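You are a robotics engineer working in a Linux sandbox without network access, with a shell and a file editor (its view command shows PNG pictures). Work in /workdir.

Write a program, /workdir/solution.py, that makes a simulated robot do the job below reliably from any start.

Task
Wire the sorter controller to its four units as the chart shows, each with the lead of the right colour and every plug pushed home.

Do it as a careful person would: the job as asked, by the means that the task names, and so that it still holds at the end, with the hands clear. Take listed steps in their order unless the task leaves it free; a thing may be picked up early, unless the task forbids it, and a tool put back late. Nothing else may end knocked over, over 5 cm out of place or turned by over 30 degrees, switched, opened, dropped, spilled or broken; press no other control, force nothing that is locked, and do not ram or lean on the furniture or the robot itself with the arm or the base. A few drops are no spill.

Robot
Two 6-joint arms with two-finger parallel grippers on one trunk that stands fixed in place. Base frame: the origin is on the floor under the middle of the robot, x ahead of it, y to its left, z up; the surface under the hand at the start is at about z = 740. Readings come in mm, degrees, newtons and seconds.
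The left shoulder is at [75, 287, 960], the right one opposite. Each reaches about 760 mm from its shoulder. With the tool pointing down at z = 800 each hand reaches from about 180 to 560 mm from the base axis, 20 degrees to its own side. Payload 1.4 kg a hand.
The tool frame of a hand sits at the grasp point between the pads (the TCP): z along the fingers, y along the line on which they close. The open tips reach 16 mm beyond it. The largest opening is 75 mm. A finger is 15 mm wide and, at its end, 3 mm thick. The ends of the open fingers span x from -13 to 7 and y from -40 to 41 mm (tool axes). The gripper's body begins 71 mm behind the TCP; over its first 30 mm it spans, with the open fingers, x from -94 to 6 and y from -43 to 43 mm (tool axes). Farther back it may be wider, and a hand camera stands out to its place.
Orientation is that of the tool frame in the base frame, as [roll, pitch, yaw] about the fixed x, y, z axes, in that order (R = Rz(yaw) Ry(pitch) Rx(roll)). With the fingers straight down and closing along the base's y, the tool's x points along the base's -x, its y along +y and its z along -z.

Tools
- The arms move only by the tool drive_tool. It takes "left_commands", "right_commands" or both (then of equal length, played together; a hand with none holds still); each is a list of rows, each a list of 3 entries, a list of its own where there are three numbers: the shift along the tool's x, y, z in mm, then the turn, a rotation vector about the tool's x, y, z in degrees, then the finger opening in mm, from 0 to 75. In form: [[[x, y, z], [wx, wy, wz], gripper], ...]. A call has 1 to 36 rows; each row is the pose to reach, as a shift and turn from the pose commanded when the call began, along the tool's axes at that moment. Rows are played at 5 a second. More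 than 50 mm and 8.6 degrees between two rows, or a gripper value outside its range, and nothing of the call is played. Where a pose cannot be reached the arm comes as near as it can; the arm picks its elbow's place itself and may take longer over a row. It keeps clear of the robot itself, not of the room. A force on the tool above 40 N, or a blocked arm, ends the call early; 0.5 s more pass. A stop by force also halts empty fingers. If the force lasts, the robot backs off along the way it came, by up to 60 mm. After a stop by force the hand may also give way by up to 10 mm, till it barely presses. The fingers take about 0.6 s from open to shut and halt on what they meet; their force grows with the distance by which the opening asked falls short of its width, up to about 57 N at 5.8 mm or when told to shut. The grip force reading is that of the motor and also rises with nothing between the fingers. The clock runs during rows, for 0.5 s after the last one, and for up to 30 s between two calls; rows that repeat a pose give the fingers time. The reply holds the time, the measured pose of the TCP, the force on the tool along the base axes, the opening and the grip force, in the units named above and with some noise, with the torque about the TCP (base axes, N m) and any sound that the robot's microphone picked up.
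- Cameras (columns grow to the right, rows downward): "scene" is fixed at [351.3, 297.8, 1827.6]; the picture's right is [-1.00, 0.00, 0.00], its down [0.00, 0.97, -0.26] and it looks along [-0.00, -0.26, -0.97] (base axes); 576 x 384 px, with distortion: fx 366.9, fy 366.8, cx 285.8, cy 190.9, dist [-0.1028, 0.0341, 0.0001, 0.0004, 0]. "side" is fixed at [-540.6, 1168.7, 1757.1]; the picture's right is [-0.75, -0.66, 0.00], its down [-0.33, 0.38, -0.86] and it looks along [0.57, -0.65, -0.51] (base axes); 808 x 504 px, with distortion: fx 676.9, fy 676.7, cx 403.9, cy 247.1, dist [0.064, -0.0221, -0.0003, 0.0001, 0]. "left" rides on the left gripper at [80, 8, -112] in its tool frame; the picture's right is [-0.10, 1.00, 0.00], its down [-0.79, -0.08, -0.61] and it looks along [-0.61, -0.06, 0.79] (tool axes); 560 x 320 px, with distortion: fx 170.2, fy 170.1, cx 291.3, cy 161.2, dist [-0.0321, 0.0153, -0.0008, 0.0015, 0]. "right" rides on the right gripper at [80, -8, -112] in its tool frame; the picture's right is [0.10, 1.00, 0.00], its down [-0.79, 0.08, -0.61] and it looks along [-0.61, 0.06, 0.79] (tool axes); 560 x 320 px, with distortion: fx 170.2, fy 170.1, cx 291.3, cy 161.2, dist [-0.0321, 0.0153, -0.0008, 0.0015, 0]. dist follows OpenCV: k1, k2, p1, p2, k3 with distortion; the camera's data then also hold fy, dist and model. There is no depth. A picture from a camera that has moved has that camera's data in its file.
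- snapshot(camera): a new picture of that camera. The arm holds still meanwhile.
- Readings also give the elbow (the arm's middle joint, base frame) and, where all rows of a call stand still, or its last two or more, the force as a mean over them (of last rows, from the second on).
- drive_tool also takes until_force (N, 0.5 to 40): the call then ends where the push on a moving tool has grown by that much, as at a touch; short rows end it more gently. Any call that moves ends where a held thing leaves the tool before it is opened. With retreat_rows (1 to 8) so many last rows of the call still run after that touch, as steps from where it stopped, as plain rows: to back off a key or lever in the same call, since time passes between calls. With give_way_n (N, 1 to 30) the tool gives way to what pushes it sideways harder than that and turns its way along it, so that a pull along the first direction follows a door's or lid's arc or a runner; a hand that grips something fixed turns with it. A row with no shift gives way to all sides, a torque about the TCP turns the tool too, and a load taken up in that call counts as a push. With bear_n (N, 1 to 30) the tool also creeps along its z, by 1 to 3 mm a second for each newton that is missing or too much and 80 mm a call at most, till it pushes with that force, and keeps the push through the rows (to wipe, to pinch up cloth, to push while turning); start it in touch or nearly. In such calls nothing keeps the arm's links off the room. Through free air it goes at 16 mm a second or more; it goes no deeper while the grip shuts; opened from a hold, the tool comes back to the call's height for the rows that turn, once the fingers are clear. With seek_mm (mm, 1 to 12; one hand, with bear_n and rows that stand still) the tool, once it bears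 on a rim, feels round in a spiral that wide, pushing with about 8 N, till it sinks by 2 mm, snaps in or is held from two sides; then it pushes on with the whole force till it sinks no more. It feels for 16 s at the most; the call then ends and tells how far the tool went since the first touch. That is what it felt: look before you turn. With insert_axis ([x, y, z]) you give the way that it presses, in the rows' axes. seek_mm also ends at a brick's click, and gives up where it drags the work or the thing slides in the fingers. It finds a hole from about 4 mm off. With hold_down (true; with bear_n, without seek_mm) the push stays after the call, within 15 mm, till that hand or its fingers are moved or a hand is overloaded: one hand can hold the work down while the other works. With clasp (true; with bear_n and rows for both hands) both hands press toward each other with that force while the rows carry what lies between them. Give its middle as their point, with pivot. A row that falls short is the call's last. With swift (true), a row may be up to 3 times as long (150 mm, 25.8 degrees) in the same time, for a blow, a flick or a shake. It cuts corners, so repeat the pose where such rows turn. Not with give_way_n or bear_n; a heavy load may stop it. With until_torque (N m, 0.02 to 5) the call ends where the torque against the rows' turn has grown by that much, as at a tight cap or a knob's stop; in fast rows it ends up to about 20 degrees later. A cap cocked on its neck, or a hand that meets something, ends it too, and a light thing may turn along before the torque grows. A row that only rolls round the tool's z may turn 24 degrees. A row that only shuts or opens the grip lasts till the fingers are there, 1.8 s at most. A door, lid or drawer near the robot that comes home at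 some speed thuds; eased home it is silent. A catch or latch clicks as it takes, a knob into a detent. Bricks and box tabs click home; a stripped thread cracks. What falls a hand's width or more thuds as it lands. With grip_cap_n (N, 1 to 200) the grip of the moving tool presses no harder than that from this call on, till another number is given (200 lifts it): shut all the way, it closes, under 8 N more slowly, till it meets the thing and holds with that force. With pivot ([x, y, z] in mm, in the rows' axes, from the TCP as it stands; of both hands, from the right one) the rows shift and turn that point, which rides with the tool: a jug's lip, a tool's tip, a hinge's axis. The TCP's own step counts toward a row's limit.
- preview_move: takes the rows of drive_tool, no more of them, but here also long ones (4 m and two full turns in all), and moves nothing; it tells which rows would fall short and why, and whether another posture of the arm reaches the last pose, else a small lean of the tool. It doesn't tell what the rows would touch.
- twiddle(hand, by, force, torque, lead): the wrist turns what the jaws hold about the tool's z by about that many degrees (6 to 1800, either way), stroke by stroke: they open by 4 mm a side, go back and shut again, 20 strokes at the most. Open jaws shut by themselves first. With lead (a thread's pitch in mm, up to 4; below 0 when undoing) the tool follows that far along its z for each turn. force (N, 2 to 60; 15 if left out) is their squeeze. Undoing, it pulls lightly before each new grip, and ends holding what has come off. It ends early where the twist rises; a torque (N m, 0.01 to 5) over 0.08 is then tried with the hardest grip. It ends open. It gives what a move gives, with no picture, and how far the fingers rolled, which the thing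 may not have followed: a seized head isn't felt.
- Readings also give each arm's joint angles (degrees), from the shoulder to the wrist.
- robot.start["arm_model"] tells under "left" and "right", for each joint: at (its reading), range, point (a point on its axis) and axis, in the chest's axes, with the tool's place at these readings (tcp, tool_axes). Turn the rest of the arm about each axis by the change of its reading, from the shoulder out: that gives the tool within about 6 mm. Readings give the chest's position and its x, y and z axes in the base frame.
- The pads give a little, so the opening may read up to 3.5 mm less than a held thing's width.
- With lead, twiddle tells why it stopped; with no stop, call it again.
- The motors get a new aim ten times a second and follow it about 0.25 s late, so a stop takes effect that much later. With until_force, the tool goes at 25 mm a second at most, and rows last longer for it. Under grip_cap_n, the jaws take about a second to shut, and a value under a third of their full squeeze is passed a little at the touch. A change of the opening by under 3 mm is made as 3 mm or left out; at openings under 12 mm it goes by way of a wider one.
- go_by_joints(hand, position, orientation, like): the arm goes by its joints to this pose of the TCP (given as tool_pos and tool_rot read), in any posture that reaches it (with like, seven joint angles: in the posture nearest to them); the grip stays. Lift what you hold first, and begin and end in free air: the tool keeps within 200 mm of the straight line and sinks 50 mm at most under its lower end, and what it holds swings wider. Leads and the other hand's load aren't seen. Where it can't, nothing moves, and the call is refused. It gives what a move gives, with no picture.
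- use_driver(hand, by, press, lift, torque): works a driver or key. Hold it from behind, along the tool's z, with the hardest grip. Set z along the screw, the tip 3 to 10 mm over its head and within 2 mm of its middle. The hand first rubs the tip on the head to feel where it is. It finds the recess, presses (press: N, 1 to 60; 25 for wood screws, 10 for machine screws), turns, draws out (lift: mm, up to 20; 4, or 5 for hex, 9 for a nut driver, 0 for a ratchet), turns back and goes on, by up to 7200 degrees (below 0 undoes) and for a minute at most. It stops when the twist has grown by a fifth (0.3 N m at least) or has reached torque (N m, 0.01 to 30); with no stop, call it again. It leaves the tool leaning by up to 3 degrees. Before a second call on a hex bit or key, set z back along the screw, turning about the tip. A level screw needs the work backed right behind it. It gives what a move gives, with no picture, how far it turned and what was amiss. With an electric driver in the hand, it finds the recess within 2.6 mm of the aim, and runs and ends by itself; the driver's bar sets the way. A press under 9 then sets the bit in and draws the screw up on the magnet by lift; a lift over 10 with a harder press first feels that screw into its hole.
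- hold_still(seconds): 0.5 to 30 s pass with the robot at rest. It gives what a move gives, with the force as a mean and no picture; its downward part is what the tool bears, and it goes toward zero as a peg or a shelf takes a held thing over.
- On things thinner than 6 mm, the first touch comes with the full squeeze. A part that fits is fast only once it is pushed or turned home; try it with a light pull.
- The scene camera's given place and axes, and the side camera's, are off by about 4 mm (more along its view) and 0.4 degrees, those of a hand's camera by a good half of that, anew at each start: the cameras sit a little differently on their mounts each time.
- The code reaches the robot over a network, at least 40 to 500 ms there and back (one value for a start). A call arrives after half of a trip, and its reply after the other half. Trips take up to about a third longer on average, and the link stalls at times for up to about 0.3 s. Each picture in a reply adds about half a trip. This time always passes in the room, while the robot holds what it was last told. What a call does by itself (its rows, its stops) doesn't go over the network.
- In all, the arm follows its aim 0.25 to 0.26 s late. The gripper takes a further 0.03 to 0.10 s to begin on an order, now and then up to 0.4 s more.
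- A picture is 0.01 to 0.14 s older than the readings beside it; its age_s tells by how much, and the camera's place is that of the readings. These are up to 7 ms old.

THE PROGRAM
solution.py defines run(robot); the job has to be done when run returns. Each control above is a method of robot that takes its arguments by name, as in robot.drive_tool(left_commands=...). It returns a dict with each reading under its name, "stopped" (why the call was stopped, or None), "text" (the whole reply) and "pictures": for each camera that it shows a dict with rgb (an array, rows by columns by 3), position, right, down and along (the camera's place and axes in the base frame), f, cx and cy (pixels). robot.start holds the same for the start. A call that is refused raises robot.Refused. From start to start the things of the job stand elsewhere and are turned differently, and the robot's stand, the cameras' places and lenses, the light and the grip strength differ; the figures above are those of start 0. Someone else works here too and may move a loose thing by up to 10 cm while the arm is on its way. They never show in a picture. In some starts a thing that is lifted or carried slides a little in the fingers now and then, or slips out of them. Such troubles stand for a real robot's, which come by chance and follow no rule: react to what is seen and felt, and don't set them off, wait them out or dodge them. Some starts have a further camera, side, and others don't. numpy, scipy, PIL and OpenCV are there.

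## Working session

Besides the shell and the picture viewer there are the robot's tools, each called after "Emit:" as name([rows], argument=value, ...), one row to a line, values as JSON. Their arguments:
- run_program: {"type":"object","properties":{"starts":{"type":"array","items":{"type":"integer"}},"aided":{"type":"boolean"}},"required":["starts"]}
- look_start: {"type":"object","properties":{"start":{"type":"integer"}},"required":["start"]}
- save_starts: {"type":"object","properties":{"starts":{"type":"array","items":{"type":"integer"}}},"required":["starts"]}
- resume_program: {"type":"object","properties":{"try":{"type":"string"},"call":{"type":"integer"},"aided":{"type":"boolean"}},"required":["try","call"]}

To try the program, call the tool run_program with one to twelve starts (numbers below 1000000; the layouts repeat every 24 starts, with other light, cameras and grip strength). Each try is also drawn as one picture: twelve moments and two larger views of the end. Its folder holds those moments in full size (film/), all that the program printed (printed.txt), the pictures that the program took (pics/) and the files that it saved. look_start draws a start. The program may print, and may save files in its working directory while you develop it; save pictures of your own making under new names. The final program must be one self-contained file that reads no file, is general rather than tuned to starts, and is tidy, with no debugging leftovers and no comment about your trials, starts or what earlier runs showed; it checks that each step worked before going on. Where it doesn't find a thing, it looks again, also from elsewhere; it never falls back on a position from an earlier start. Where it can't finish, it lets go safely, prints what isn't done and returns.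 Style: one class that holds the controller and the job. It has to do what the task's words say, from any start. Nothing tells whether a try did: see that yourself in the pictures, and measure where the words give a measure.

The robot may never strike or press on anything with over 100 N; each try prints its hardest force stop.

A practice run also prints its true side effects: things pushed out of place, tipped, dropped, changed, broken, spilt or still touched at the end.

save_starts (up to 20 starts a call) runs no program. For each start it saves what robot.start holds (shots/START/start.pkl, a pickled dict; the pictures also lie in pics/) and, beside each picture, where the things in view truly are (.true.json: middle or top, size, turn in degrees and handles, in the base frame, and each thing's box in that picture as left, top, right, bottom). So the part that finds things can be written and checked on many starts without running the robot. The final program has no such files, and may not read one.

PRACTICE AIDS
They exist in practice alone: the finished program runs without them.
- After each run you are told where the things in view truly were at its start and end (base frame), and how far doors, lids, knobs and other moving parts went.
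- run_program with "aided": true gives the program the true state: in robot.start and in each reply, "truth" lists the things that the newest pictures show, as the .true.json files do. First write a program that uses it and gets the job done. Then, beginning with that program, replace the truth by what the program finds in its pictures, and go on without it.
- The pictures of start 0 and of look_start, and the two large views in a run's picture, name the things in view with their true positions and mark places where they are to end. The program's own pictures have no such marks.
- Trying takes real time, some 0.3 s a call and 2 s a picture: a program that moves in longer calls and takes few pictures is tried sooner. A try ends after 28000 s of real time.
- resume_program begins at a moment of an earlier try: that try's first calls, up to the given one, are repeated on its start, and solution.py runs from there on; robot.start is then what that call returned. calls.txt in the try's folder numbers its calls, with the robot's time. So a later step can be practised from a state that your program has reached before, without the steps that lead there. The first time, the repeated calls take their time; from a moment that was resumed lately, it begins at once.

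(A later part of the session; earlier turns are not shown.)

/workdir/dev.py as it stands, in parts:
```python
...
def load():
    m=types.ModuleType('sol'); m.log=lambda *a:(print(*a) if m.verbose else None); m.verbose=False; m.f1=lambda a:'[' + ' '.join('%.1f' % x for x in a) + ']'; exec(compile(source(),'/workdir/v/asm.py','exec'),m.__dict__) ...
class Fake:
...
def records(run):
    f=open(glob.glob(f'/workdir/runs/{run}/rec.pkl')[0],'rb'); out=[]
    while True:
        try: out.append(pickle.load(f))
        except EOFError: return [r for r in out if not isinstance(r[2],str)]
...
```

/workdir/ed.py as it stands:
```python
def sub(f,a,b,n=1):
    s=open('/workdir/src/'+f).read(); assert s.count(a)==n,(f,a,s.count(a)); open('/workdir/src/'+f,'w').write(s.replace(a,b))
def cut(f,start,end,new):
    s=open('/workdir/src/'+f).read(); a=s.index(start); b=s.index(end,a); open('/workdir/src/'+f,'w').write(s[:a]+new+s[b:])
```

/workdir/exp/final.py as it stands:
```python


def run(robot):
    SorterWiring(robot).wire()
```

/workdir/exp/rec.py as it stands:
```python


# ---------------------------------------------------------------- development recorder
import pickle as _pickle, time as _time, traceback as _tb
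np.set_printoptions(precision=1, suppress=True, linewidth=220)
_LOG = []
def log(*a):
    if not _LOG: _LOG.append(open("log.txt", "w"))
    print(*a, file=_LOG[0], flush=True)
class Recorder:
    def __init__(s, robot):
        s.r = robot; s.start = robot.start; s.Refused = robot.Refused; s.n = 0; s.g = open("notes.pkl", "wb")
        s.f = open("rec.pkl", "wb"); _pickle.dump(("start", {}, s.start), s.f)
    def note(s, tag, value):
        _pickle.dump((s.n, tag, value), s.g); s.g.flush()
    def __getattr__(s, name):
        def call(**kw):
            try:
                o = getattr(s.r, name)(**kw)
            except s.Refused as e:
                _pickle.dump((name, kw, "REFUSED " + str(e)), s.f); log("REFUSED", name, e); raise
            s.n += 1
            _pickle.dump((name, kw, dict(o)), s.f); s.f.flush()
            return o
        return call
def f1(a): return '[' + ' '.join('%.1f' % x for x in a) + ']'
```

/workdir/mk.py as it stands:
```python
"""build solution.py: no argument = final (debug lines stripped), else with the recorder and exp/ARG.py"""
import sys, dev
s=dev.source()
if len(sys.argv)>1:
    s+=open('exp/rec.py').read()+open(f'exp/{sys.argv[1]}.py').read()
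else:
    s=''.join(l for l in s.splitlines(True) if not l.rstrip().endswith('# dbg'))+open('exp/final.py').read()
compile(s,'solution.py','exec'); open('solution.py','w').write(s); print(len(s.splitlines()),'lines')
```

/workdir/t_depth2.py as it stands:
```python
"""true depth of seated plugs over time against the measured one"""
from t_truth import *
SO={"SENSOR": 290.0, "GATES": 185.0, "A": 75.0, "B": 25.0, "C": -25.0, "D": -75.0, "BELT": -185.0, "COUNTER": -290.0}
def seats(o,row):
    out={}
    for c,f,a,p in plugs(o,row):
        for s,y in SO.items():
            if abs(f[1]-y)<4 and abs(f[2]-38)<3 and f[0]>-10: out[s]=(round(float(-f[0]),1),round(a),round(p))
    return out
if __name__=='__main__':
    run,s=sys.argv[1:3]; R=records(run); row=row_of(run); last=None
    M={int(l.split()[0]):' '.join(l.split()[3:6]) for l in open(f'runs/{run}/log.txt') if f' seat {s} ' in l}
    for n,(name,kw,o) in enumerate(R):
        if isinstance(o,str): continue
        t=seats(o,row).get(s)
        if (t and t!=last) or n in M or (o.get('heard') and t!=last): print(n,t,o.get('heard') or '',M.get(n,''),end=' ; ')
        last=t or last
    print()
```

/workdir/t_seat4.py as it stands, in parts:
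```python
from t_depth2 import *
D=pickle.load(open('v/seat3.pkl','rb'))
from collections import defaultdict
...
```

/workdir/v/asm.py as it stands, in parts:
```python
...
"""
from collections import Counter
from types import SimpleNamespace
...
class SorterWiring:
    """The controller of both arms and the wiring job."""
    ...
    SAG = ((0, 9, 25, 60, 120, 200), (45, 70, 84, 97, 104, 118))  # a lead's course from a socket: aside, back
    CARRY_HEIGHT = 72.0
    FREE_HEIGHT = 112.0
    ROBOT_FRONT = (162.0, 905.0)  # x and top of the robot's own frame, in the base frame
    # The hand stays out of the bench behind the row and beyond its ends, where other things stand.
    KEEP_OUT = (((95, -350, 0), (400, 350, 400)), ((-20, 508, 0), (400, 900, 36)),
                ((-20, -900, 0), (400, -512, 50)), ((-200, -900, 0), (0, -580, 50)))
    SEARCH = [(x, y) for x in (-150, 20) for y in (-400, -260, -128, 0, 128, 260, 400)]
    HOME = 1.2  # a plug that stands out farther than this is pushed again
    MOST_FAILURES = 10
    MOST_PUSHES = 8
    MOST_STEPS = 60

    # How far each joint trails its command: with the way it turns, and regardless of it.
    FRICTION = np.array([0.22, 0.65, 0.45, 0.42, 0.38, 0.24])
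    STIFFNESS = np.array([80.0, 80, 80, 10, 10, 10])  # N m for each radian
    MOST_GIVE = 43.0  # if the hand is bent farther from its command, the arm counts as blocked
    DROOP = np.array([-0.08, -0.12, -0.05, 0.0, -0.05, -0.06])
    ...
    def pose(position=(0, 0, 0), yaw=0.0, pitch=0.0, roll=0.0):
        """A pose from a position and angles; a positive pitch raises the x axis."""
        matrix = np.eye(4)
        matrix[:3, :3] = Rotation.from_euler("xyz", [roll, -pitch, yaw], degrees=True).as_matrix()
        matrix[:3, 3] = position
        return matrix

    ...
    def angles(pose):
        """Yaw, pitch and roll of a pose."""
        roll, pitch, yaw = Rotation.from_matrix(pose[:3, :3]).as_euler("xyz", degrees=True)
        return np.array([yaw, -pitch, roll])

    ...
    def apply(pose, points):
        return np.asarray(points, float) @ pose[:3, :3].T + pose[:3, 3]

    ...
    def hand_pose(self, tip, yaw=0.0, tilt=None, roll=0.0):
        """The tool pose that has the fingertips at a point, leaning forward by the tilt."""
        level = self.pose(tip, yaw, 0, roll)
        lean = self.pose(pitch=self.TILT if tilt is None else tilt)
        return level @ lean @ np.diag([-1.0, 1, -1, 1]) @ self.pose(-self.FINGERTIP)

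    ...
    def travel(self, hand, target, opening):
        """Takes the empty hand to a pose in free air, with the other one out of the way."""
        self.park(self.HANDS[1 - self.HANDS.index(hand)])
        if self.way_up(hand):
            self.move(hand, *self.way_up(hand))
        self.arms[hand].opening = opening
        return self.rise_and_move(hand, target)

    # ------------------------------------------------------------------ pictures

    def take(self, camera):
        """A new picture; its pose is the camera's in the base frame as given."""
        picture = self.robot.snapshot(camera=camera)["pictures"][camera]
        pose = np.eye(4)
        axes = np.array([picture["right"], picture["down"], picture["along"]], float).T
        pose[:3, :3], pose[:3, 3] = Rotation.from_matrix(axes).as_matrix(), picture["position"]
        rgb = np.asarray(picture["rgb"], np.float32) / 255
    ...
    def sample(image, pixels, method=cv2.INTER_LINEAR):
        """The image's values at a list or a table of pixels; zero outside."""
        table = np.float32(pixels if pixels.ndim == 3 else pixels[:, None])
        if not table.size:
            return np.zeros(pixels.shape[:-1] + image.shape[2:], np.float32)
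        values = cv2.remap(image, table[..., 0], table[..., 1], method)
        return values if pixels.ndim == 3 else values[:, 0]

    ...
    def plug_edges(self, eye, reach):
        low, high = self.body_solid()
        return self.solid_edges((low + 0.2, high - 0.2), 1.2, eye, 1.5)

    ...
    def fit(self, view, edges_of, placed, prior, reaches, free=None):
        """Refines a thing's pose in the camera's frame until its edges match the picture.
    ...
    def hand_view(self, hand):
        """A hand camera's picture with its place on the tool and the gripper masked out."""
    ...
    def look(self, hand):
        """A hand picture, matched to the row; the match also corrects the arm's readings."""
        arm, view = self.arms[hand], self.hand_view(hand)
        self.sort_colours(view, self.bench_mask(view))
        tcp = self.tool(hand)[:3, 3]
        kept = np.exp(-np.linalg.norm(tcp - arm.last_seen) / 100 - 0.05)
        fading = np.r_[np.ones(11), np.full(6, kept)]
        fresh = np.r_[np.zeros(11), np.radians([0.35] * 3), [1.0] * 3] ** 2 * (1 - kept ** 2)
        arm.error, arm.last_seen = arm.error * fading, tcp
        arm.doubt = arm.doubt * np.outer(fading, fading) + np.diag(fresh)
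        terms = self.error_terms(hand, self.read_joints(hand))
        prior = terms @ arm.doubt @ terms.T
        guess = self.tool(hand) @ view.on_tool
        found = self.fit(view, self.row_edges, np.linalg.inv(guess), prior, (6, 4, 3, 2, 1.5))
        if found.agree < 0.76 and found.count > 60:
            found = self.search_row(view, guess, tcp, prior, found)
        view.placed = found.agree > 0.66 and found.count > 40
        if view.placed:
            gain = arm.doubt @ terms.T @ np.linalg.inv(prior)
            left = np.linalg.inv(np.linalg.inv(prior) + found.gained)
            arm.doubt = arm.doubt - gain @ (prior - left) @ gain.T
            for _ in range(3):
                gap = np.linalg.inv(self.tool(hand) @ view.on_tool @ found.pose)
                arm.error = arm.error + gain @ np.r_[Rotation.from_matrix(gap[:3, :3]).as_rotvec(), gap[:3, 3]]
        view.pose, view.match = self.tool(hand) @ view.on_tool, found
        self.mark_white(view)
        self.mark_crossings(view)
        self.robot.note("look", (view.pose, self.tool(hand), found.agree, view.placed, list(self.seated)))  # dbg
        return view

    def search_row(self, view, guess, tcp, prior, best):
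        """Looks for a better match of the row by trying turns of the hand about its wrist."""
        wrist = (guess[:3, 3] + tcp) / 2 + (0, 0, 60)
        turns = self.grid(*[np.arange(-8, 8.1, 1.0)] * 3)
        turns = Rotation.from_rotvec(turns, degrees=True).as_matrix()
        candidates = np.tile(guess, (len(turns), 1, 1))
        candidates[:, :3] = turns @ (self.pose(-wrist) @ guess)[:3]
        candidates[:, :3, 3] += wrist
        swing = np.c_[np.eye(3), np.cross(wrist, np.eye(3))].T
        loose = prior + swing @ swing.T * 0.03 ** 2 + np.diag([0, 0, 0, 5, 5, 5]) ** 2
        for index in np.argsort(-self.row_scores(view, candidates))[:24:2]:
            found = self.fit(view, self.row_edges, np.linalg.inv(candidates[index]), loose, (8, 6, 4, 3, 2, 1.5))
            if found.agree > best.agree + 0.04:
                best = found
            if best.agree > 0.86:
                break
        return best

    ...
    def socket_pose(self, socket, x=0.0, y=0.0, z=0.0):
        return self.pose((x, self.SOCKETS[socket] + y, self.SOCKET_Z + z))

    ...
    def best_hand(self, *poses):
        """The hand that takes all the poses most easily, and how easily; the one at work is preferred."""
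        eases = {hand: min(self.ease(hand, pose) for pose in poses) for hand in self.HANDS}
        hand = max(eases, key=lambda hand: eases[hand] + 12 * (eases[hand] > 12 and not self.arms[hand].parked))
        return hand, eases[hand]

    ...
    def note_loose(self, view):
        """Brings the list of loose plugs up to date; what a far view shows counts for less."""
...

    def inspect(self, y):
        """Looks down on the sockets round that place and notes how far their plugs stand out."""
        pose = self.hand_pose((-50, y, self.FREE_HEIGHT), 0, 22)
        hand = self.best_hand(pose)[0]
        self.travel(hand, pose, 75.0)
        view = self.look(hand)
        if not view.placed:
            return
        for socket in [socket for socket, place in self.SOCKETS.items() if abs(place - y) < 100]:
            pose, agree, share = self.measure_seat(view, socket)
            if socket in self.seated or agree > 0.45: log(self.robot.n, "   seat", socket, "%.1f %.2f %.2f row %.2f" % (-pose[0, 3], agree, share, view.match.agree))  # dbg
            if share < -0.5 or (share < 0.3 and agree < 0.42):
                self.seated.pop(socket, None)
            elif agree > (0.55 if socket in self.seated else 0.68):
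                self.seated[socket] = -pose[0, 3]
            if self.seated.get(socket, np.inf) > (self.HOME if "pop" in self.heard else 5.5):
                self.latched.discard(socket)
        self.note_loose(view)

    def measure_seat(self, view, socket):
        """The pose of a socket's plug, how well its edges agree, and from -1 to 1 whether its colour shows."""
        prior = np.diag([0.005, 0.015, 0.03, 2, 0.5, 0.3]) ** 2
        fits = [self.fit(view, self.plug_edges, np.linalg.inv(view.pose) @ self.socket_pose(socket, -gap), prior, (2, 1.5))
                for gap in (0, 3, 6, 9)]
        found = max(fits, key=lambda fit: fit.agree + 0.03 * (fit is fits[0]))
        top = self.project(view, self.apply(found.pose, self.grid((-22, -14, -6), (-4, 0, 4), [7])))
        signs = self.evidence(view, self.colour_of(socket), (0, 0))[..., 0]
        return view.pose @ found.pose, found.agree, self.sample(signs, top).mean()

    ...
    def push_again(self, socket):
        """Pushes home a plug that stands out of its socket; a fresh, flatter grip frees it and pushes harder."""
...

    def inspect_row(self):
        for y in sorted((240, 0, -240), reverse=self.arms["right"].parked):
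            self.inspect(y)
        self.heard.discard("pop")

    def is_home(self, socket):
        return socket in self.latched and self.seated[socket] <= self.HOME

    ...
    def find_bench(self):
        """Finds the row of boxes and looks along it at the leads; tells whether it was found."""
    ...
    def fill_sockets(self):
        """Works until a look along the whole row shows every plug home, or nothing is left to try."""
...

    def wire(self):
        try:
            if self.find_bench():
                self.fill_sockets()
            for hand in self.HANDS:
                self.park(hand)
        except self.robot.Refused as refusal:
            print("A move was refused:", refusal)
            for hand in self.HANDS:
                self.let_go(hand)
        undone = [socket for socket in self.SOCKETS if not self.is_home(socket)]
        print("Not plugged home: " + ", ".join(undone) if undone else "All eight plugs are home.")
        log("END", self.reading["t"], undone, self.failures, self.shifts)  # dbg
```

```bash
cd /workdir && cat > t_seat5.py <<'E'
from t_depth2 import *
from collections import defaultdict
m=load(); D=pickle.load(open('v/seat3.pkl','rb')); S=records('048_start82')[0][2]
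f=Fake(S); J=m.SorterWiring(f)
def view_of(d):
    f.next={'pictures':{d['cam']:d['pic']}}; J.reading=d['read']; v=J.hand_view(d['cam']); v.pose=d['pose']; return v
def meas(v,s,sub,prior,gaps,reaches):
    ed=lambda eye,reach:(lambda e:e[sub(e)])(J.plug_edges(eye,reach))
    fits=[J.fit(v,ed,np.linalg.inv(v.pose)@J.socket_pose(s,-g),np.diag(prior)**2,reaches) for g in gaps]
    b=max(fits,key=lambda x:x.agree+.03*(x is fits[0])); P=v.pose@b.pose
    return -J.apply(P,(-28,0,0))[0]-28,b.agree,J.angles(P)[0]
P0=[0.005,0.015,0.03,2,0.5,0.3]
V={'old':(lambda e:e[:,0]<9,P0,(0,3,6,9),(2,1.5)),
   'rear':(lambda e:e[:,0]<-3,P0,(0,3,6,9),(2,1.5)),
   'rear1.5':(lambda e:e[:,0]<-3,P0,(0,1.5,3,6,9),(2,1.5,1.5)),
   'rearT':(lambda e:e[:,0]<-3,[0.005,0.008,0.03,3,0.5,0.2],(0,1.5,3,6,9),(2,1.5,1.5)),
   'allT':(lambda e:e[:,0]<9,[0.005,0.008,0.03,3,0.5,0.2],(0,1.5,3,6,9),(2,1.5,1.5))}
out=defaultdict(list)
for i,d in enumerate(D):
    v=None
    for s,g,a in d['seats']:
        t=d['truth'][s]
        if t[0]>3.2 or (t[0]<1.2 and i%2): continue
        v=v or view_of(d); r={k:meas(v,s,*a) for k,a in V.items()}
        for k in r: out[k].append((t[0],*r[k],list(SO).index(s)))
        if t[0]>1.2: print(d['run'],d['n'],s,t,*['%s %.1f/%.2f/%d'%(k,*r[k]) for k in r])
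for k,A in out.items():
    A=np.array(A); A=A[A[:,2]>.55]
    print(k,*['%.1f: %s'%(t,np.percentile(A[A[:,0]==t,1],[2,10,50,90,98]).round(1)) for t in (-.5,0,.5,1)])
E
time python3 t_seat5.py
```

```text
031_start39 171 COUNTER (1.5, 0, 0) old 0.9/0.87/0 rear 0.9/0.92/0 rear1.5 0.9/0.93/0 rearT 0.9/0.93/0 allT 0.9/0.87/0
031_start39 265 COUNTER (1.5, 0, 0) old 1.0/0.93/0 rear 1.0/0.91/0 rear1.5 1.0/0.91/0 rearT 1.1/0.91/0 allT 1.1/0.93/0
031_start39 267 COUNTER (1.5, 0, 0) old 0.8/0.87/0 rear 0.6/0.84/0 rear1.5 0.6/0.84/0 rearT 0.7/0.84/0 allT 0.8/0.88/0
038_start30 132 A (3.0, 1, -3) old 1.6/0.83/1 rear 1.5/0.82/1 rear1.5 1.6/0.82/1 rearT 1.6/0.82/1 allT 1.7/0.83/1
038_start30 146 A (3.0, 1, -3) old 1.8/0.86/1 rear 1.2/0.85/1 rear1.5 1.4/0.82/1 rearT 1.5/0.82/1 allT 1.8/0.81/1
038_start30 232 A (3.0, 2, 0) old 3.0/0.76/1 rear 3.0/0.77/1 rear1.5 3.0/0.74/1 rearT 3.3/0.74/1 allT 3.2/0.76/1
038_start30 246 A (3.0, 2, 0) old 2.9/0.83/2 rear 2.9/0.82/1 rear1.5 3.0/0.80/1 rearT 3.2/0.80/1 allT 3.1/0.81/2
038_start37 221 COUNTER (2.5, 1, -2) old 0.9/0.70/0 rear 1.2/0.70/0 rear1.5 1.1/0.69/0 rearT 1.2/0.66/0 allT 1.0/0.69/0
038_start48 133 D (2.0, -2, 0) old 0.9/0.82/0 rear 1.3/0.78/0 rear1.5 1.0/0.78/0 rearT 0.9/0.82/0 allT 1.0/0.82/0
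038_start48 238 D (2.0, -1, 0) old 1.2/0.85/-1 rear 1.3/0.81/-1 rear1.5 1.4/0.84/-1 rearT 1.4/0.82/-1 allT 1.4/0.85/-1
038_start55 126 D (3.0, -3, 1) old 2.8/0.77/-1 rear 2.6/0.72/-1 rear1.5 2.7/0.72/-1 rearT 2.8/0.70/-1 allT 3.0/0.77/-1
038_start59 149 C (2.5, 6, 1) old 2.0/0.72/2 rear 6.0/0.72/2 rear1.5 1.9/0.67/2 rearT 2.3/0.67/2 allT 2.1/0.74/2
038_start60 142 COUNTER (1.5, 0, 2) old 1.4/0.80/0 rear 1.9/0.88/0 rear1.5 1.5/0.84/0 rearT 1.6/0.85/0 allT 1.4/0.80/0
038_start60 244 SENSOR (2.5, 0, -2) old 0.9/0.53/0 rear 1.7/0.47/0 rear1.5 1.9/0.47/0 rearT 2.1/0.47/0 allT 0.9/0.54/0
048_start72 111 C (2.5, 0, 2) old 2.3/0.60/0 rear 1.7/0.63/0 rear1.5 5.7/0.66/0 rearT 5.6/0.67/0 allT 2.6/0.64/0
048_start72 256 GATES (2.0, 1, -1) old 1.0/0.74/0 rear 0.7/0.74/-1 rear1.5 0.7/0.71/-1 rearT 0.8/0.72/-1 allT 0.9/0.77/0
048_start72 364 GATES (2.0, 1, -1) old 1.1/0.92/1 rear 1.3/0.91/1 rear1.5 1.3/0.88/1 rearT 1.3/0.88/0 allT 1.2/0.91/1
048_start76 116 B (2.5, -6, 0) old 1.6/0.74/-3 rear 0.6/0.62/-2 rear1.5 0.8/0.70/-3 rearT 1.1/0.73/-3 allT 1.9/0.83/-3
048_start76 154 D (2.0, 0, 2) old 1.3/0.86/0 rear 1.1/0.82/0 rear1.5 1.1/0.84/0 rearT 1.2/0.82/0 allT 1.4/0.84/0
old -0.5: [-1.  -0.8 -0.3 -0.1  0.3] 0.0: [-0.8 -0.5 -0.   0.4  0.6] 0.5: [-0.9 -0.6 -0.   0.4  0.7] 1.0: [-0.5  0.   0.4  0.8  1. ]
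rear -0.5: [-0.6 -0.5  0.1  0.9  4.5] 0.0: [-0.7 -0.4  0.2  0.9  2.4] 0.5: [-0.8 -0.4  0.1  0.7  2.1] 1.0: [-0.5  0.1  0.6  1.6  1.8]
rear1.5 -0.5: [-0.7 -0.5  0.1  1.   3.8] 0.0: [-0.7 -0.3  0.2  0.9  2.7] 0.5: [-0.7 -0.5  0.1  0.8  1.4] 1.0: [-0.5  0.1  0.6  1.4  3.7]
rearT -0.5: [-0.8 -0.5  0.1  1.1  3.8] 0.0: [-0.7 -0.4  0.3  0.9  2.5] 0.5: [-0.9 -0.5  0.1  0.8  1.8] 1.0: [-0.6  0.1  0.7  1.6  3.5]
allT -0.5: [-1.  -0.8 -0.4 -0.   0.2] 0.0: [-0.9 -0.6 -0.   0.4  0.6] 0.5: [-1.  -0.7 -0.1  0.5  0.7] 1.0: [-0.6 -0.1  0.4  0.7  1.1]
real	0m46.977s
user	1m27.880s
sys	0m0.702s
```

```bash
cd /workdir && cat ed.py && python3 - <<'E'
from ed import *
cut('70_find',"    def inspect(self, y):","    def measure_seat",'''    def inspect(self, *places):
        """Looks down on the sockets round these places along the row and notes how far their plugs stand out."""
        views, seats = [], defaultdict(list)
        for y in places:
            pose = self.hand_pose((-50, y, self.FREE_HEIGHT), 0, 22)
            hand = self.best_hand(pose)[0]
            self.travel(hand, pose, 75.0)
            view = self.look(hand)
            if view.placed:
                views.append(view)
                for socket in [socket for socket, place in self.SOCKETS.items() if abs(place - y) < 100]:
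                    seats[socket].append(self.measure_seat(view, socket))
                    if socket in self.seated or seats[socket][-1][1] > 0.45: log(self.robot.n, "   seat", socket, "%.1f %.2f %.2f row %.2f" % (*seats[socket][-1], view.match.agree))  # dbg
        for socket in seats:
            self.note_seat(socket, *np.transpose(seats[socket]))
        for view in views:
            self.note_loose(view)

    def note_seat(self, socket, gaps, agrees, shares):
        """Brings the state of a socket up to date from one or more measures of it."""
        trusted = agrees > (0.55 if socket in self.seated else 0.68)
        if shares.max() < -0.5 or (shares.max() < 0.3 and agrees.max() < 0.42):
            self.seated.pop(socket, None)
        elif trusted.any():
            self.seated[socket] = gaps[trusted].mean()
        if self.seated.get(socket, np.inf) > (self.HOME if "pop" in self.heard else 5.5):
            self.latched.discard(socket)

''')
sub('70_find','''"""The pose of a socket's plug, how well its edges agree, and from -1 to 1 whether its colour shows."""''','''"""How far a socket's plug stands out, how well its edges agree, and from -1 to 1 whether its colour shows."""''')
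sub('70_find',"return view.pose @ found.pose, found.agree, self.sample(signs, top).mean()","return -(view.pose @ found.pose)[0, 3], found.agree, self.sample(signs, top).mean()")
sub('00_head',"from collections import Counter","from collections import Counter, defaultdict")
sub('00_head',"    HOME = 1.2  # a plug that stands out farther than this is pushed again\n","    HOME = 1.2  # a plug that stands out farther than this is not home\n    SNUG = 0.65  # beyond this it gets one more push at the end\n")
sub('40_view',"view.placed = found.agree > 0.66 and found.count > 40","view.placed = found.agree > 0.56 and found.count > 40")
sub('40_view',"if found.agree > best.agree + 0.04:","if found.agree > max(0.66, best.agree + 0.04):")
cut('80_job',"    def inspect_row(self):","    def is_home",'''    def inspect_row(self):
        self.inspect(*sorted((260, 210, 20, -20, -210, -260), reverse=self.arms["right"].parked))
        self.heard.discard("pop")

''')
sub('80_job','''    def wire(self):
        try:
            if self.find_bench():
                self.fill_sockets()
''','''    def firm_up(self):
        """Pushes once more on the plugs that a lead may have drawn out a little; tells whether there were any."""
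        doubtful = [socket for socket, gap in self.seated.items() if gap > self.SNUG]
        for socket in doubtful:
            if socket in self.seated:
                self.push_again(socket)
        return bool(doubtful)

    def wire(self):
        try:
            if self.find_bench():
                self.fill_sockets()
                if self.firm_up():
                    self.fill_sockets()
''')
E
python3 mk.py job; grep -n "measure_seat" src/*.py
```

```text
def sub(f,a,b,n=1):
    s=open('/workdir/src/'+f).read(); assert s.count(a)==n,(f,a,s.count(a)); open('/workdir/src/'+f,'w').write(s.replace(a,b))
def cut(f,start,end,new):
    s=open('/workdir/src/'+f).read(); a=s.index(start); b=s.index(end,a); open('/workdir/src/'+f,'w').write(s[:a]+new+s[b:])
1634 lines
src/70_find.py:98:            pose, agree, share = self.measure_seat(view, socket)
src/70_find.py:108:    def measure_seat(self, view, socket):Traceback (most recent call last):
  File "<stdin>", line 2, in <module>
  File "/workdir/ed.py", line 4, in cut
    s=open('/workdir/src/'+f).read(); a=s.index(start); b=s.index(end,a); open('/workdir/src/'+f,'w').write(s[:a]+new+s[b:])
      ~~~~^^^^^^^^^^^^^^^^^^^
FileNotFoundError: [Errno 2] No such file or directory: '/workdir/src/70_find'
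```

```bash
cd /workdir && python3 - <<'E'
from ed import *
cut('70_find.py',"    def inspect(self, y):","    def measure_seat",'''    def inspect(self, *places):
        """Looks down on the sockets round these places along the row and notes how far their plugs stand out."""
        views, seats = [], defaultdict(list)
        for y in places:
            pose = self.hand_pose((-50, y, self.FREE_HEIGHT), 0, 22)
            hand = self.best_hand(pose)[0]
            self.travel(hand, pose, 75.0)
            view = self.look(hand)
            if view.placed:
                views.append(view)
                for socket in [socket for socket, place in self.SOCKETS.items() if abs(place - y) < 100]:
                    seats[socket].append(self.measure_seat(view, socket))
                    if socket in self.seated or seats[socket][-1][1] > 0.45: log(self.robot.n, "   seat", socket, "%.1f %.2f %.2f row %.2f" % (*seats[socket][-1], view.match.agree))  # dbg
        for socket in seats:
            self.note_seat(socket, *np.transpose(seats[socket]))
        for view in views:
            self.note_loose(view)

    def note_seat(self, socket, gaps, agrees, shares):
        """Brings the state of a socket up to date from one or more measures of it."""
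        trusted = agrees > (0.55 if socket in self.seated else 0.68)
        if shares.max() < -0.5 or (shares.max() < 0.3 and agrees.max() < 0.42):
            self.seated.pop(socket, None)
        elif trusted.any():
            self.seated[socket] = gaps[trusted].mean()
        if self.seated.get(socket, np.inf) > (self.HOME if "pop" in self.heard else 5.5):
            self.latched.discard(socket)

''')
sub('70_find.py','''"""The pose of a socket's plug, how well its edges agree, and from -1 to 1 whether its colour shows."""''','''"""How far a socket's plug stands out, how well its edges agree, and from -1 to 1 whether its colour shows."""''')
sub('70_find.py',"return view.pose @ found.pose, found.agree, self.sample(signs, top).mean()","return -(view.pose @ found.pose)[0, 3], found.agree, self.sample(signs, top).mean()")
sub('00_head.py',"from collections import Counter","from collections import Counter, defaultdict")
sub('00_head.py',"    HOME = 1.2  # a plug that stands out farther than this is pushed again\n","    HOME = 1.2  # a plug that stands out farther than this is not home\n    SNUG = 0.65  # beyond this it gets one more push at the end\n")
sub('40_view.py',"view.placed = found.agree > 0.66 and found.count > 40","view.placed = found.agree > 0.56 and found.count > 40")
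sub('40_view.py',"if found.agree > best.agree + 0.04:","if found.agree > max(0.66, best.agree + 0.04):")
cut('80_job.py',"    def inspect_row(self):","    def is_home",'''    def inspect_row(self):
        self.inspect(*sorted((260, 210, 20, -20, -210, -260), reverse=self.arms["right"].parked))
        self.heard.discard("pop")

''')
sub('80_job.py','''    def wire(self):
        try:
            if self.find_bench():
                self.fill_sockets()
''','''    def firm_up(self):
        """Pushes once more on the plugs that a lead may have drawn out a little; tells whether there were any."""
        doubtful = [socket for socket, gap in self.seated.items() if gap > self.SNUG]
        for socket in doubtful:
            if socket in self.seated:
                self.push_again(socket)
        return bool(doubtful)

    def wire(self):
        try:
            if self.find_bench():
                self.fill_sockets()
                if self.firm_up():
                    self.fill_sockets()
''')
E
python3 mk.py job; grep -n "measure_seat" src/*.py; cp -r src src_023; rm v/seat3.pkl
```

```text
1653 lines
src/70_find.py:100:                    seats[socket].append(self.measure_seat(view, socket))
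src/70_find.py:117:    def measure_seat(self, view, socket):
```

Emit:
run_program(starts=[80,81,83,84,85,86,87,88,89,90,94,95], aided=true)

```text
start 80: the program ran to its end; ended at 473 s after 278 calls; force stops 1, the hardest at 40 N; side effects: none; picture: runs/049_start80/film.png
truly, at the start (base frame, mm): yellow lead middle [281.0, 267.0, 743.0]; yellow plug middle [377.0, 459.0, 747.0], turned -92.0 degrees; yellow plug middle [363.0, 69.0, 747.0], turned -92.0 degrees; red lead middle [443.0, 324.0, 743.0]; red plug middle [546.0, 444.0, 747.0], turned -107.0 degrees; red plug middle [459.0, 167.0, 747.0], turned -107.0 degrees; white lead middle [366.0, -167.0, 743.0]; white plug middle [456.0, 27.0, 747.0], turned -91.0 degrees; white plug middle [450.0, -363.0, 747.0], turned -91.0 degrees; blue lead middle [346.0, -54.0, 748.0]; blue plug middle [435.0, 77.0, 747.0], turned -102.0 degrees; blue plug middle [376.0, -207.0, 747.0], turned -102.0 degrees
truly, at the end (base frame, mm): yellow lead middle [348.0, 210.0, 757.0]; yellow plug middle [475.0, 345.0, 778.0], turned -90.0 degrees; yellow plug middle [475.0, 80.0, 778.0], turned -90.0 degrees; red lead middle [437.0, 110.0, 779.0]; red plug middle [474.0, 240.0, 778.0], turned -90.0 degrees; red plug middle [473.0, -19.0, 778.0], turned -93.0 degrees; white lead middle [418.0, -16.0, 756.0]; white plug middle [474.0, 130.0, 778.0], turned -90.0 degrees; white plug middle [474.0, -130.0, 778.0], turned -89.0 degrees; blue lead middle [400.0, -104.0, 762.0]; blue plug middle [475.0, 30.0, 778.0], turned -90.0 degrees; blue plug middle [475.0, -235.0, 778.0], turned -90.0 degrees; bearing ball middle [397.0, -563.0, 761.0], turned -90.0 degrees; bearing ball middle [439.0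, -563.0, 761.0], turned -90.0 degrees; bearing ball middle [397.0, -605.0, 761.0], turned -90.0 degrees; sorting cup middle [493.0, -485.0, 762.0], turned -90.0 degrees
All eight plugs are home.

start 81: the program ran to its end; ended at 676 s after 406 calls; force stops 0; side effects: none; picture: runs/049_start81/film.png
truly, at the start (base frame, mm): yellow lead middle [267.0, 246.0, 736.0]; yellow plug middle [391.0, 420.0, 747.0], turned -101.0 degrees; yellow plug middle [316.0, 36.0, 748.0], turned -102.0 degrees; red lead middle [379.0, 222.0, 743.0]; red plug middle [416.0, 375.0, 747.0], turned -80.0 degrees; red plug middle [465.0, 89.0, 747.0], turned -80.0 degrees; white lead middle [354.0, -214.0, 743.0]; white plug middle [429.0, -8.0, 747.0], turned -85.0 degrees; white plug middle [463.0, -396.0, 747.0], turned -85.0 degrees; blue lead middle [269.0, -158.0, 742.0]; blue plug middle [312.0, -6.0, 747.0], turned -82.0 degrees; blue plug middle [354.0, -293.0, 747.0], turned -82.0 degrees
truly, at the end (base frame, mm): yellow lead middle [351.0, 159.0, 755.0]; yellow plug middle [476.0, 295.0, 778.0], turned -90.0 degrees; yellow plug middle [475.0, 30.0, 778.0], turned -90.0 degrees; red lead middle [393.0, 61.0, 768.0]; red plug middle [474.0, 190.0, 778.0], turned -91.0 degrees; red plug middle [473.0, -70.0, 778.0], turned -90.0 degrees; white lead middle [346.0, -61.0, 756.0]; white plug middle [474.0, 80.0, 778.0], turned -90.0 degrees; white plug middle [473.0, -180.0, 778.0], turned -91.0 degrees; blue lead middle [401.0, -153.0, 759.0]; blue plug middle [475.0, -20.0, 778.0], turned -91.0 degrees; blue plug middle [475.0, -285.0, 778.0], turned -89.0 degrees; bearing ball middle [397.0, -613.0, 761.0], turned -90.0 degrees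; sorting cup middle [493.0, -535.0, 762.0], turned -90.0 degrees; bearing ball middle [439.0, -613.0, 761.0], turned -90.0 degrees; bearing ball middle [397.0, -655.0, 761.0], turned -90.0 degrees
All eight plugs are home.

start 83: the program ran to its end; ended at 601 s after 309 calls; force stops 0; side effects: none; picture: runs/049_start83/film.png
truly, at the start (base frame, mm): yellow lead middle [408.0, 293.0, 743.0]; yellow plug middle [548.0, 458.0, 747.0], turned -105.0 degrees; yellow plug middle [437.0, 84.0, 747.0], turned -103.0 degrees; red lead middle [313.0, 262.0, 743.0]; red plug middle [356.0, 413.0, 747.0], turned -82.0 degrees; red plug middle [396.0, 129.0, 747.0], turned -80.0 degrees; white lead middle [313.0, -185.0, 745.0]; white plug middle [392.0, -6.0, 747.0], turned -99.0 degrees; white plug middle [401.0, -366.0, 747.0], turned -80.0 degrees; blue lead middle [304.0, -95.0, 744.0]; blue plug middle [343.0, 48.0, 747.0], turned -89.0 degrees; blue plug middle [399.0, -206.0, 747.0], turned -66.0 degrees; wiring chart middle [737.0, 108.0, 873.0], turned -77.0 degrees
truly, at the end (base frame, mm): yellow lead middle [353.0, 227.0, 755.0]; yellow plug middle [476.0, 345.0, 778.0], turned -90.0 degrees; yellow plug middle [475.0, 80.0, 778.0], turned -90.0 degrees; red lead middle [394.0, 109.0, 765.0]; red plug middle [474.0, 240.0, 778.0], turned -90.0 degrees; red plug middle [474.0, -20.0, 778.0], turned -89.0 degrees; white lead middle [385.0, -27.0, 757.0]; white plug middle [473.0, 130.0, 778.0], turned -90.0 degrees; white plug middle [474.0, -130.0, 778.0], turned -90.0 degrees; blue lead middle [399.0, -102.0, 758.0]; blue plug middle [475.0, 30.0, 778.0], turned -90.0 degrees; blue plug middle [475.0, -235.0, 778.0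], turned -90.0 degrees; bearing ball middle [397.0, -563.0, 761.0], turned -90.0 degrees; bearing ball middle [439.0, -563.0, 761.0], turned -90.0 degrees; bearing ball middle [397.0, -605.0, 761.0], turned -90.0 degrees; sorting cup middle [493.0, -485.0, 762.0], turned -90.0 degrees
All eight plugs are home.

start 84: the program ran to its end; ended at 457 s after 257 calls; force stops 0; side effects: none; picture: runs/049_start84/film.png
truly, at the start (base frame, mm): yellow lead middle [305.0, 224.0, 717.0]; yellow plug middle [398.0, 406.0, 749.0], turned -92.0 degrees; yellow plug middle [382.0, 33.0, 749.0], turned -95.0 degrees; red lead middle [410.0, 169.0, 743.0]; red plug middle [439.0, 324.0, 747.0], turned -77.0 degrees; red plug middle [504.0, 41.0, 747.0], turned -77.0 degrees; white lead middle [338.0, -176.0, 743.0]; white plug middle [455.0, -2.0, 747.0], turned -102.0 degrees; white plug middle [398.0, -380.0, 747.0], turned -97.0 degrees; blue lead middle [421.0, -234.0, 743.0]; blue plug middle [482.0, -88.0, 747.0], turned -89.0 degrees; blue plug middle [489.0, -378.0, 747.0], turned -89.0 degrees
truly, at the end (base frame, mm): yellow lead middle [398.0, 161.0, 757.0]; yellow plug middle [526.0, 295.0, 778.0], turned -90.0 degrees; yellow plug middle [526.0, 30.0, 778.0], turned -90.0 degrees; red lead middle [446.0, 60.0, 759.0]; red plug middle [524.0, 190.0, 778.0], turned -90.0 degrees; red plug middle [523.0, -70.0, 778.0], turned -90.0 degrees; white lead middle [396.0, -49.0, 756.0]; white plug middle [524.0, 80.0, 778.0], turned -90.0 degrees; white plug middle [523.0, -180.0, 778.0], turned -90.0 degrees; blue lead middle [449.0, -153.0, 757.0]; blue plug middle [525.0, -20.0, 778.0], turned -90.0 degrees; blue plug middle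 [525.0, -285.0, 778.0], turned -90.0 degrees; bearing ball middle [447.0, -613.0, 761.0], turned -90.0 degrees; bearing ball middle [489.0, -613.0, 761.0], turned -90.0 degrees; bearing ball middle [447.0, -655.0, 761.0], turned -90.0 degrees; sorting cup middle [543.0, -535.0, 762.0], turned -90.0 degrees
All eight plugs are home.

start 85: the program ran to its end; ended at 420 s after 259 calls; force stops 0; side effects: none; picture: runs/049_start85/film.png
truly, at the start (base frame, mm): yellow lead middle [364.0, 241.0, 744.0]; yellow plug middle [466.0, 428.0, 747.0], turned -94.0 degrees; yellow plug middle [445.0, 39.0, 747.0], turned -95.0 degrees; red lead middle [395.0, 250.0, 743.0]; red plug middle [515.0, 353.0, 747.0], turned -116.0 degrees; red plug middle [390.0, 97.0, 748.0], turned -111.0 degrees; white lead middle [296.0, -212.0, 743.0]; white plug middle [375.0, -14.0, 747.0], turned -88.0 degrees; white plug middle [392.0, -404.0, 747.0], turned -88.0 degrees; blue lead middle [327.0, -240.0, 743.0]; blue plug middle [350.0, -83.0, 747.0], turned -74.0 degrees; blue plug middle [428.0, -362.0, 747.0], turned -74.0 degrees
truly, at the end (base frame, mm): yellow lead middle [348.0, 162.0, 756.0]; yellow plug middle [476.0, 295.0, 778.0], turned -90.0 degrees; yellow plug middle [475.0, 30.0, 778.0], turned -90.0 degrees; red lead middle [398.0, 60.0, 760.0]; red plug middle [474.0, 190.0, 778.0], turned -90.0 degrees; red plug middle [474.0, -70.0, 778.0], turned -89.0 degrees; white lead middle [347.0, -49.0, 756.0]; white plug middle [474.0, 80.0, 778.0], turned -90.0 degrees; white plug middle [473.0, -180.0, 778.0], turned -90.0 degrees; blue lead middle [399.0, -153.0, 758.0]; blue plug middle [475.0, -20.0, 778.0], turned -90.0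 degrees; blue plug middle [475.0, -285.0, 778.0], turned -90.0 degrees; bearing ball middle [397.0, -613.0, 761.0], turned -90.0 degrees; sorting cup middle [493.0, -535.0, 762.0], turned -90.0 degrees; bearing ball middle [439.0, -613.0, 761.0], turned -90.0 degrees; bearing ball middle [397.0, -655.0, 761.0], turned -90.0 degrees
All eight plugs are home.

start 86: the program ran to its end; ended at 471 s after 275 calls; force stops 0; side effects: none; picture: runs/049_start86/film.png
truly, at the start (base frame, mm): yellow lead middle [311.0, 210.0, 743.0]; yellow plug middle [384.0, 411.0, 747.0], turned -85.0 degrees; yellow plug middle [415.0, 22.0, 747.0], turned -85.0 degrees; red lead middle [468.0, 325.0, 743.0]; red plug middle [583.0, 432.0, 747.0], turned -114.0 degrees; red plug middle [466.0, 167.0, 747.0], turned -114.0 degrees; white lead middle [336.0, -221.0, 743.0]; white plug middle [443.0, -36.0, 747.0], turned -96.0 degrees; white plug middle [403.0, -424.0, 747.0], turned -96.0 degrees; blue lead middle [364.0, -241.0, 743.0]; blue plug middle [428.0, -96.0, 747.0], turned -90.0 degrees; blue plug middle [428.0, -386.0, 747.0], turned -90.0 degrees; wiring chart middle [712.0, -118.0, 873.0], turned -101.0 degrees
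truly, at the end (base frame, mm): yellow lead middle [348.0, 164.0, 755.0]; yellow plug middle [476.0, 295.0, 778.0], turned -90.0 degrees; yellow plug middle [475.0, 30.0, 778.0], turned -90.0 degrees; red lead middle [393.0, 59.0, 769.0]; red plug middle [474.0, 190.0, 778.0], turned -90.0 degrees; red plug middle [473.0, -70.0, 778.0], turned -89.0 degrees; white lead middle [347.0, -53.0, 755.0]; white plug middle [474.0, 80.0, 778.0], turned -90.0 degrees; white plug middle [473.0, -180.0, 778.0], turned -90.0 degrees; blue lead middle [399.0, -153.0, 758.0]; blue plug middle [475.0, -20.0, 778.0], turned -90.0 degrees; blue plug middle [475.0, -285.0, 778.0], turned -90.0 degrees; bearing ball middle [397.0, -613.0, 761.0], turned -90.0 degrees; sorting cup middle [493.0, -535.0, 762.0], turned -90.0 degrees; bearing ball middle [439.0, -613.0, 761.0], turned -90.0 degrees; bearing ball middle [397.0, -655.0, 761.0], turned -90.0 degrees
All eight plugs are home.

start 87: the program ran to its end; ended at 479 s after 269 calls; force stops 0; side effects: none; picture: runs/049_start87/film.png
truly, at the start (base frame, mm): yellow lead middle [260.0, 245.0, 720.0]; yellow plug middle [369.0, 421.0, 747.0], turned -98.0 degrees; yellow plug middle [311.0, 32.0, 751.0], turned -113.0 degrees; red lead middle [336.0, 225.0, 743.0]; red plug middle [384.0, 376.0, 747.0], turned -84.0 degrees; red plug middle [414.0, 87.0, 747.0], turned -84.0 degrees; white lead middle [392.0, -161.0, 743.0]; white plug middle [457.0, 43.0, 747.0], turned -84.0 degrees; white plug middle [500.0, -345.0, 747.0], turned -84.0 degrees; blue lead middle [312.0, -173.0, 743.0]; blue plug middle [400.0, -41.0, 747.0], turned -100.0 degrees; blue plug middle [351.0, -327.0, 747.0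], turned -100.0 degrees
truly, at the end (base frame, mm): yellow lead middle [348.0, 164.0, 757.0]; yellow plug middle [476.0, 295.0, 778.0], turned -90.0 degrees; yellow plug middle [476.0, 30.0, 778.0], turned -90.0 degrees; red lead middle [393.0, 59.0, 770.0]; red plug middle [474.0, 190.0, 779.0], turned -90.0 degrees; red plug middle [473.0, -70.0, 778.0], turned -90.0 degrees; white lead middle [347.0, -51.0, 755.0]; white plug middle [474.0, 80.0, 778.0], turned -90.0 degrees; white plug middle [474.0, -180.0, 778.0], turned -90.0 degrees; blue lead middle [399.0, -152.0, 758.0]; blue plug middle [475.0, -20.0, 778.0], turned -90.0 degrees; blue plug middle [475.0, -285.0, 778.0], turned -90.0 degrees; bearing ball middle [397.0, -613.0, 761.0], turned -90.0 degrees; bearing ball middle [439.0, -613.0, 761.0], turned -90.0 degrees; sorting cup middle [493.0, -535.0, 762.0], turned -90.0 degrees; bearing ball middle [397.0, -655.0, 761.0], turned -90.0 degrees
All eight plugs are home.

start 88: the program ran to its end; ended at 466 s after 304 calls; force stops 0; side effects: none; picture: runs/049_start88/film.png
truly, at the start (base frame, mm): yellow lead middle [347.0, 290.0, 743.0]; yellow plug middle [468.0, 467.0, 747.0], turned -100.0 degrees; yellow plug middle [403.0, 82.0, 747.0], turned -100.0 degrees; red lead middle [408.0, 210.0, 748.0]; red plug middle [470.0, 353.0, 747.0], turned -91.0 degrees; red plug middle [465.0, 63.0, 747.0], turned -91.0 degrees; white lead middle [374.0, -47.0, 743.0]; white plug middle [482.0, 137.0, 747.0], turned -96.0 degrees; white plug middle [439.0, -250.0, 747.0], turned -96.0 degrees; blue lead middle [453.0, -218.0, 743.0]; blue plug middle [501.0, -68.0, 747.0], turned -84.0 degrees; blue plug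 middle [530.0, -356.0, 747.0], turned -84.0 degrees
truly, at the end (base frame, mm): yellow lead middle [398.0, 214.0, 756.0]; yellow plug middle [526.0, 345.0, 778.0], turned -90.0 degrees; yellow plug middle [526.0, 80.0, 778.0], turned -90.0 degrees; red lead middle [475.0, 115.0, 762.0]; red plug middle [524.0, 240.0, 778.0], turned -91.0 degrees; red plug middle [523.0, -20.0, 778.0], turned -89.0 degrees; white lead middle [399.0, 10.0, 757.0]; white plug middle [523.0, 131.0, 778.0], turned -93.0 degrees; white plug middle [524.0, -130.0, 778.0], turned -90.0 degrees; blue lead middle [449.0, -103.0, 758.0]; blue plug middle [525.0, 30.0, 778.0], turned -90.0 degrees; blue plug middle [525.0, -235.0, 778.0], turned -90.0 degrees; bearing ball middle [447.0, -563.0, 761.0], turned -90.0 degrees; bearing ball middle [447.0, -605.0, 761.0], turned -90.0 degrees; bearing ball middle [489.0, -563.0, 761.0], turned -90.0 degrees; ball rest middle [468.0, -605.0, 747.0], turned -90.0 degrees
All eight plugs are home.

start 89: the program ran to its end; ended at 373 s after 238 calls; force stops 0; side effects: none; picture: runs/049_start89/film.png
truly, at the start (base frame, mm): yellow lead middle [370.0, 317.0, 743.0]; yellow plug middle [473.0, 503.0, 747.0], turned -94.0 degrees; yellow plug middle [441.0, 114.0, 747.0], turned -95.0 degrees; red lead middle [320.0, 243.0, 744.0]; red plug middle [442.0, 336.0, 747.0], turned -122.0 degrees; red plug middle [316.0, 89.0, 747.0], turned -112.0 degrees; white lead middle [315.0, -31.0, 743.0]; white plug middle [409.0, 165.0, 747.0], turned -96.0 degrees; white plug middle [372.0, -223.0, 747.0], turned -96.0 degrees; blue lead middle [358.0, -180.0, 743.0]; blue plug middle [377.0, -17.0, 747.0], turned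 -71.0 degrees; blue plug middle [473.0, -291.0, 747.0], turned -71.0 degrees
truly, at the end (base frame, mm): yellow lead middle [348.0, 267.0, 755.0]; yellow plug middle [476.0, 395.0, 778.0], turned -90.0 degrees; yellow plug middle [476.0, 130.0, 778.0], turned -90.0 degrees; red lead middle [393.0, 159.0, 765.0]; red plug middle [474.0, 290.0, 778.0], turned -90.0 degrees; red plug middle [474.0, 30.0, 778.0], turned -90.0 degrees; white lead middle [359.0, 19.0, 756.0]; white plug middle [473.0, 180.0, 778.0], turned -90.0 degrees; white plug middle [474.0, -80.0, 778.0], turned -90.0 degrees; blue lead middle [394.0, -57.0, 763.0]; blue plug middle [476.0, 80.0, 778.0], turned -90.0 degrees; blue plug middle [475.0, -185.0, 778.0], turned -90.0 degrees; bearing ball middle [397.0, -513.0, 761.0], turned -90.0 degrees; bearing ball middle [397.0, -555.0, 761.0], turned -90.0 degrees; bearing ball middle [439.0, -513.0, 761.0], turned -90.0 degrees; bearing ball middle [439.0, -555.0, 761.0], turned -90.0 degrees
All eight plugs are home.

start 90: the program ran to its end; ended at 514 s after 298 calls; force stops 0; side effects: none; picture: runs/049_start90/film.png
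truly, at the start (base frame, mm): yellow lead middle [330.0, 200.0, 743.0]; yellow plug middle [456.0, 373.0, 747.0], turned -102.0 degrees; yellow plug middle [378.0, -9.0, 747.0], turned -102.0 degrees; red lead middle [370.0, 182.0, 743.0]; red plug middle [435.0, 327.0, 747.0], turned -91.0 degrees; red plug middle [431.0, 37.0, 747.0], turned -91.0 degrees; white lead middle [424.0, -271.0, 745.0]; white plug middle [446.0, -47.0, 747.0], turned -73.0 degrees; white plug middle [562.0, -419.0, 747.0], turned -73.0 degrees; blue lead middle [367.0, -303.0, 743.0]; blue plug middle [370.0, -145.0, 747.0], turned -67.0 degrees; blue plug middle [483.0, -412.0, 747.0], turned -67.0 degrees
truly, at the end (base frame, mm): yellow lead middle [354.0, 99.0, 758.0]; yellow plug middle [475.0, 245.0, 778.0], turned -90.0 degrees; yellow plug middle [476.0, -20.0, 778.0], turned -90.0 degrees; red lead middle [407.0, 17.0, 765.0]; red plug middle [474.0, 140.0, 778.0], turned -91.0 degrees; red plug middle [473.0, -120.0, 778.0], turned -91.0 degrees; white lead middle [408.0, -129.0, 759.0]; white plug middle [474.0, 30.0, 778.0], turned -90.0 degrees; white plug middle [473.0, -230.0, 778.0], turned -89.0 degrees; blue lead middle [398.0, -202.0, 758.0]; blue plug middle [475.0, -70.0, 778.0], turned -90.0 degrees; blue plug middle [475.0, -335.0, 778.0], turned -90.0 degrees; bearing ball middle [397.0, -663.0, 761.0], turned -90.0 degrees; sorting cup middle [493.0, -585.0, 762.0], turned -90.0 degrees; bearing ball middle [439.0, -663.0, 761.0], turned -90.0 degrees; scrap tray middle [558.0, 530.0, 755.0], turned -90.0 degrees
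All eight plugs are home.

start 94: the program ran to its end; ended at 482 s after 257 calls; force stops 0; side effects: none; picture: runs/049_start94/film.png
truly, at the start (base frame, mm): yellow lead middle [305.0, 229.0, 711.0]; yellow plug middle [392.0, 409.0, 750.0], turned -93.0 degrees; yellow plug middle [373.0, 22.0, 750.0], turned -111.0 degrees; red lead middle [485.0, 258.0, 743.0]; red plug middle [607.0, 359.0, 747.0], turned -117.0 degrees; red plug middle [476.0, 100.0, 747.0], turned -117.0 degrees; white lead middle [392.0, -253.0, 743.0]; white plug middle [423.0, -28.0, 747.0], turned -74.0 degrees; white plug middle [532.0, -402.0, 747.0], turned -74.0 degrees; blue lead middle [396.0, -225.0, 743.0]; blue plug middle [477.0, -88.0, 747.0], turned -96.0 degrees; blue plug middle [444.0, -376.0, 747.0], turned -96.0 degrees
truly, at the end (base frame, mm): yellow lead middle [398.0, 166.0, 755.0]; yellow plug middle [526.0, 295.0, 778.0], turned -90.0 degrees; yellow plug middle [525.0, 30.0, 778.0], turned -90.0 degrees; red lead middle [443.0, 59.0, 765.0]; red plug middle [524.0, 190.0, 778.0], turned -90.0 degrees; red plug middle [523.0, -70.0, 778.0], turned -90.0 degrees; white lead middle [400.0, -75.0, 757.0]; white plug middle [524.0, 80.0, 778.0], turned -90.0 degrees; white plug middle [523.0, -180.0, 778.0], turned -91.0 degrees; blue lead middle [449.0, -153.0, 758.0]; blue plug middle [525.0, -20.0, 778.0], turned -90.0 degrees; blue plug middle [525.0, -285.0, 778.0], turned -90.0 degrees; bearing ball middle [447.0, -613.0, 761.0], turned -90.0 degrees; bearing ball middle [489.0, -613.0, 761.0], turned -90.0 degrees; bearing ball middle [447.0, -655.0, 761.0], turned -90.0 degrees; sorting cup middle [543.0, -535.0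, 762.0], turned -90.0 degrees
All eight plugs are home.

start 95: the program ran to its end; ended at 404 s after 231 calls; force stops 0; side effects: none; picture: runs/049_start95/film.png
truly, at the start (base frame, mm): yellow lead middle [347.0, 209.0, 743.0]; yellow plug middle [416.0, 411.0, 747.0], turned -84.0 degrees; yellow plug middle [455.0, 23.0, 747.0], turned -84.0 degrees; red lead middle [365.0, 206.0, 743.0]; red plug middle [387.0, 362.0, 747.0], turned -75.0 degrees; red plug middle [464.0, 82.0, 747.0], turned -75.0 degrees; white lead middle [320.0, -221.0, 743.0]; white plug middle [418.0, -31.0, 747.0], turned -93.0 degrees; white plug middle [396.0, -420.0, 747.0], turned -93.0 degrees; blue lead middle [432.0, -277.0, 743.0]; blue plug middle [445.0, -119.0, 747.0], turned -70.0 degrees; blue plug middle [542.0, -392.0, 747.0], turned -70.0 degrees
truly, at the end (base frame, mm): yellow lead middle [348.0, 165.0, 755.0]; yellow plug middle [476.0, 295.0, 778.0], turned -90.0 degrees; yellow plug middle [475.0, 30.0, 778.0], turned -90.0 degrees; red lead middle [394.0, 60.0, 766.0]; red plug middle [474.0, 190.0, 778.0], turned -90.0 degrees; red plug middle [473.0, -70.0, 778.0], turned -90.0 degrees; white lead middle [347.0, -53.0, 755.0]; white plug middle [474.0, 80.0, 778.0], turned -90.0 degrees; white plug middle [473.0, -180.0, 778.0], turned -90.0 degrees; blue lead middle [398.0, -152.0, 758.0]; blue plug middle [475.0, -20.0, 778.0], turned -90.0 degrees; blue plug middle [475.0, -285.0, 778.0], turned -91.0 degrees; bearing ball middle [397.0, -613.0, 761.0], turned -90.0 degrees; bearing ball middle [439.0, -613.0, 761.0], turned -90.0 degrees; sorting cup middle [493.0, -535.0, 762.0], turned -90.0 degrees; bearing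 ball middle [397.0, -655.0, 761.0], turned -90.0 degrees
All eight plugs are home.
```

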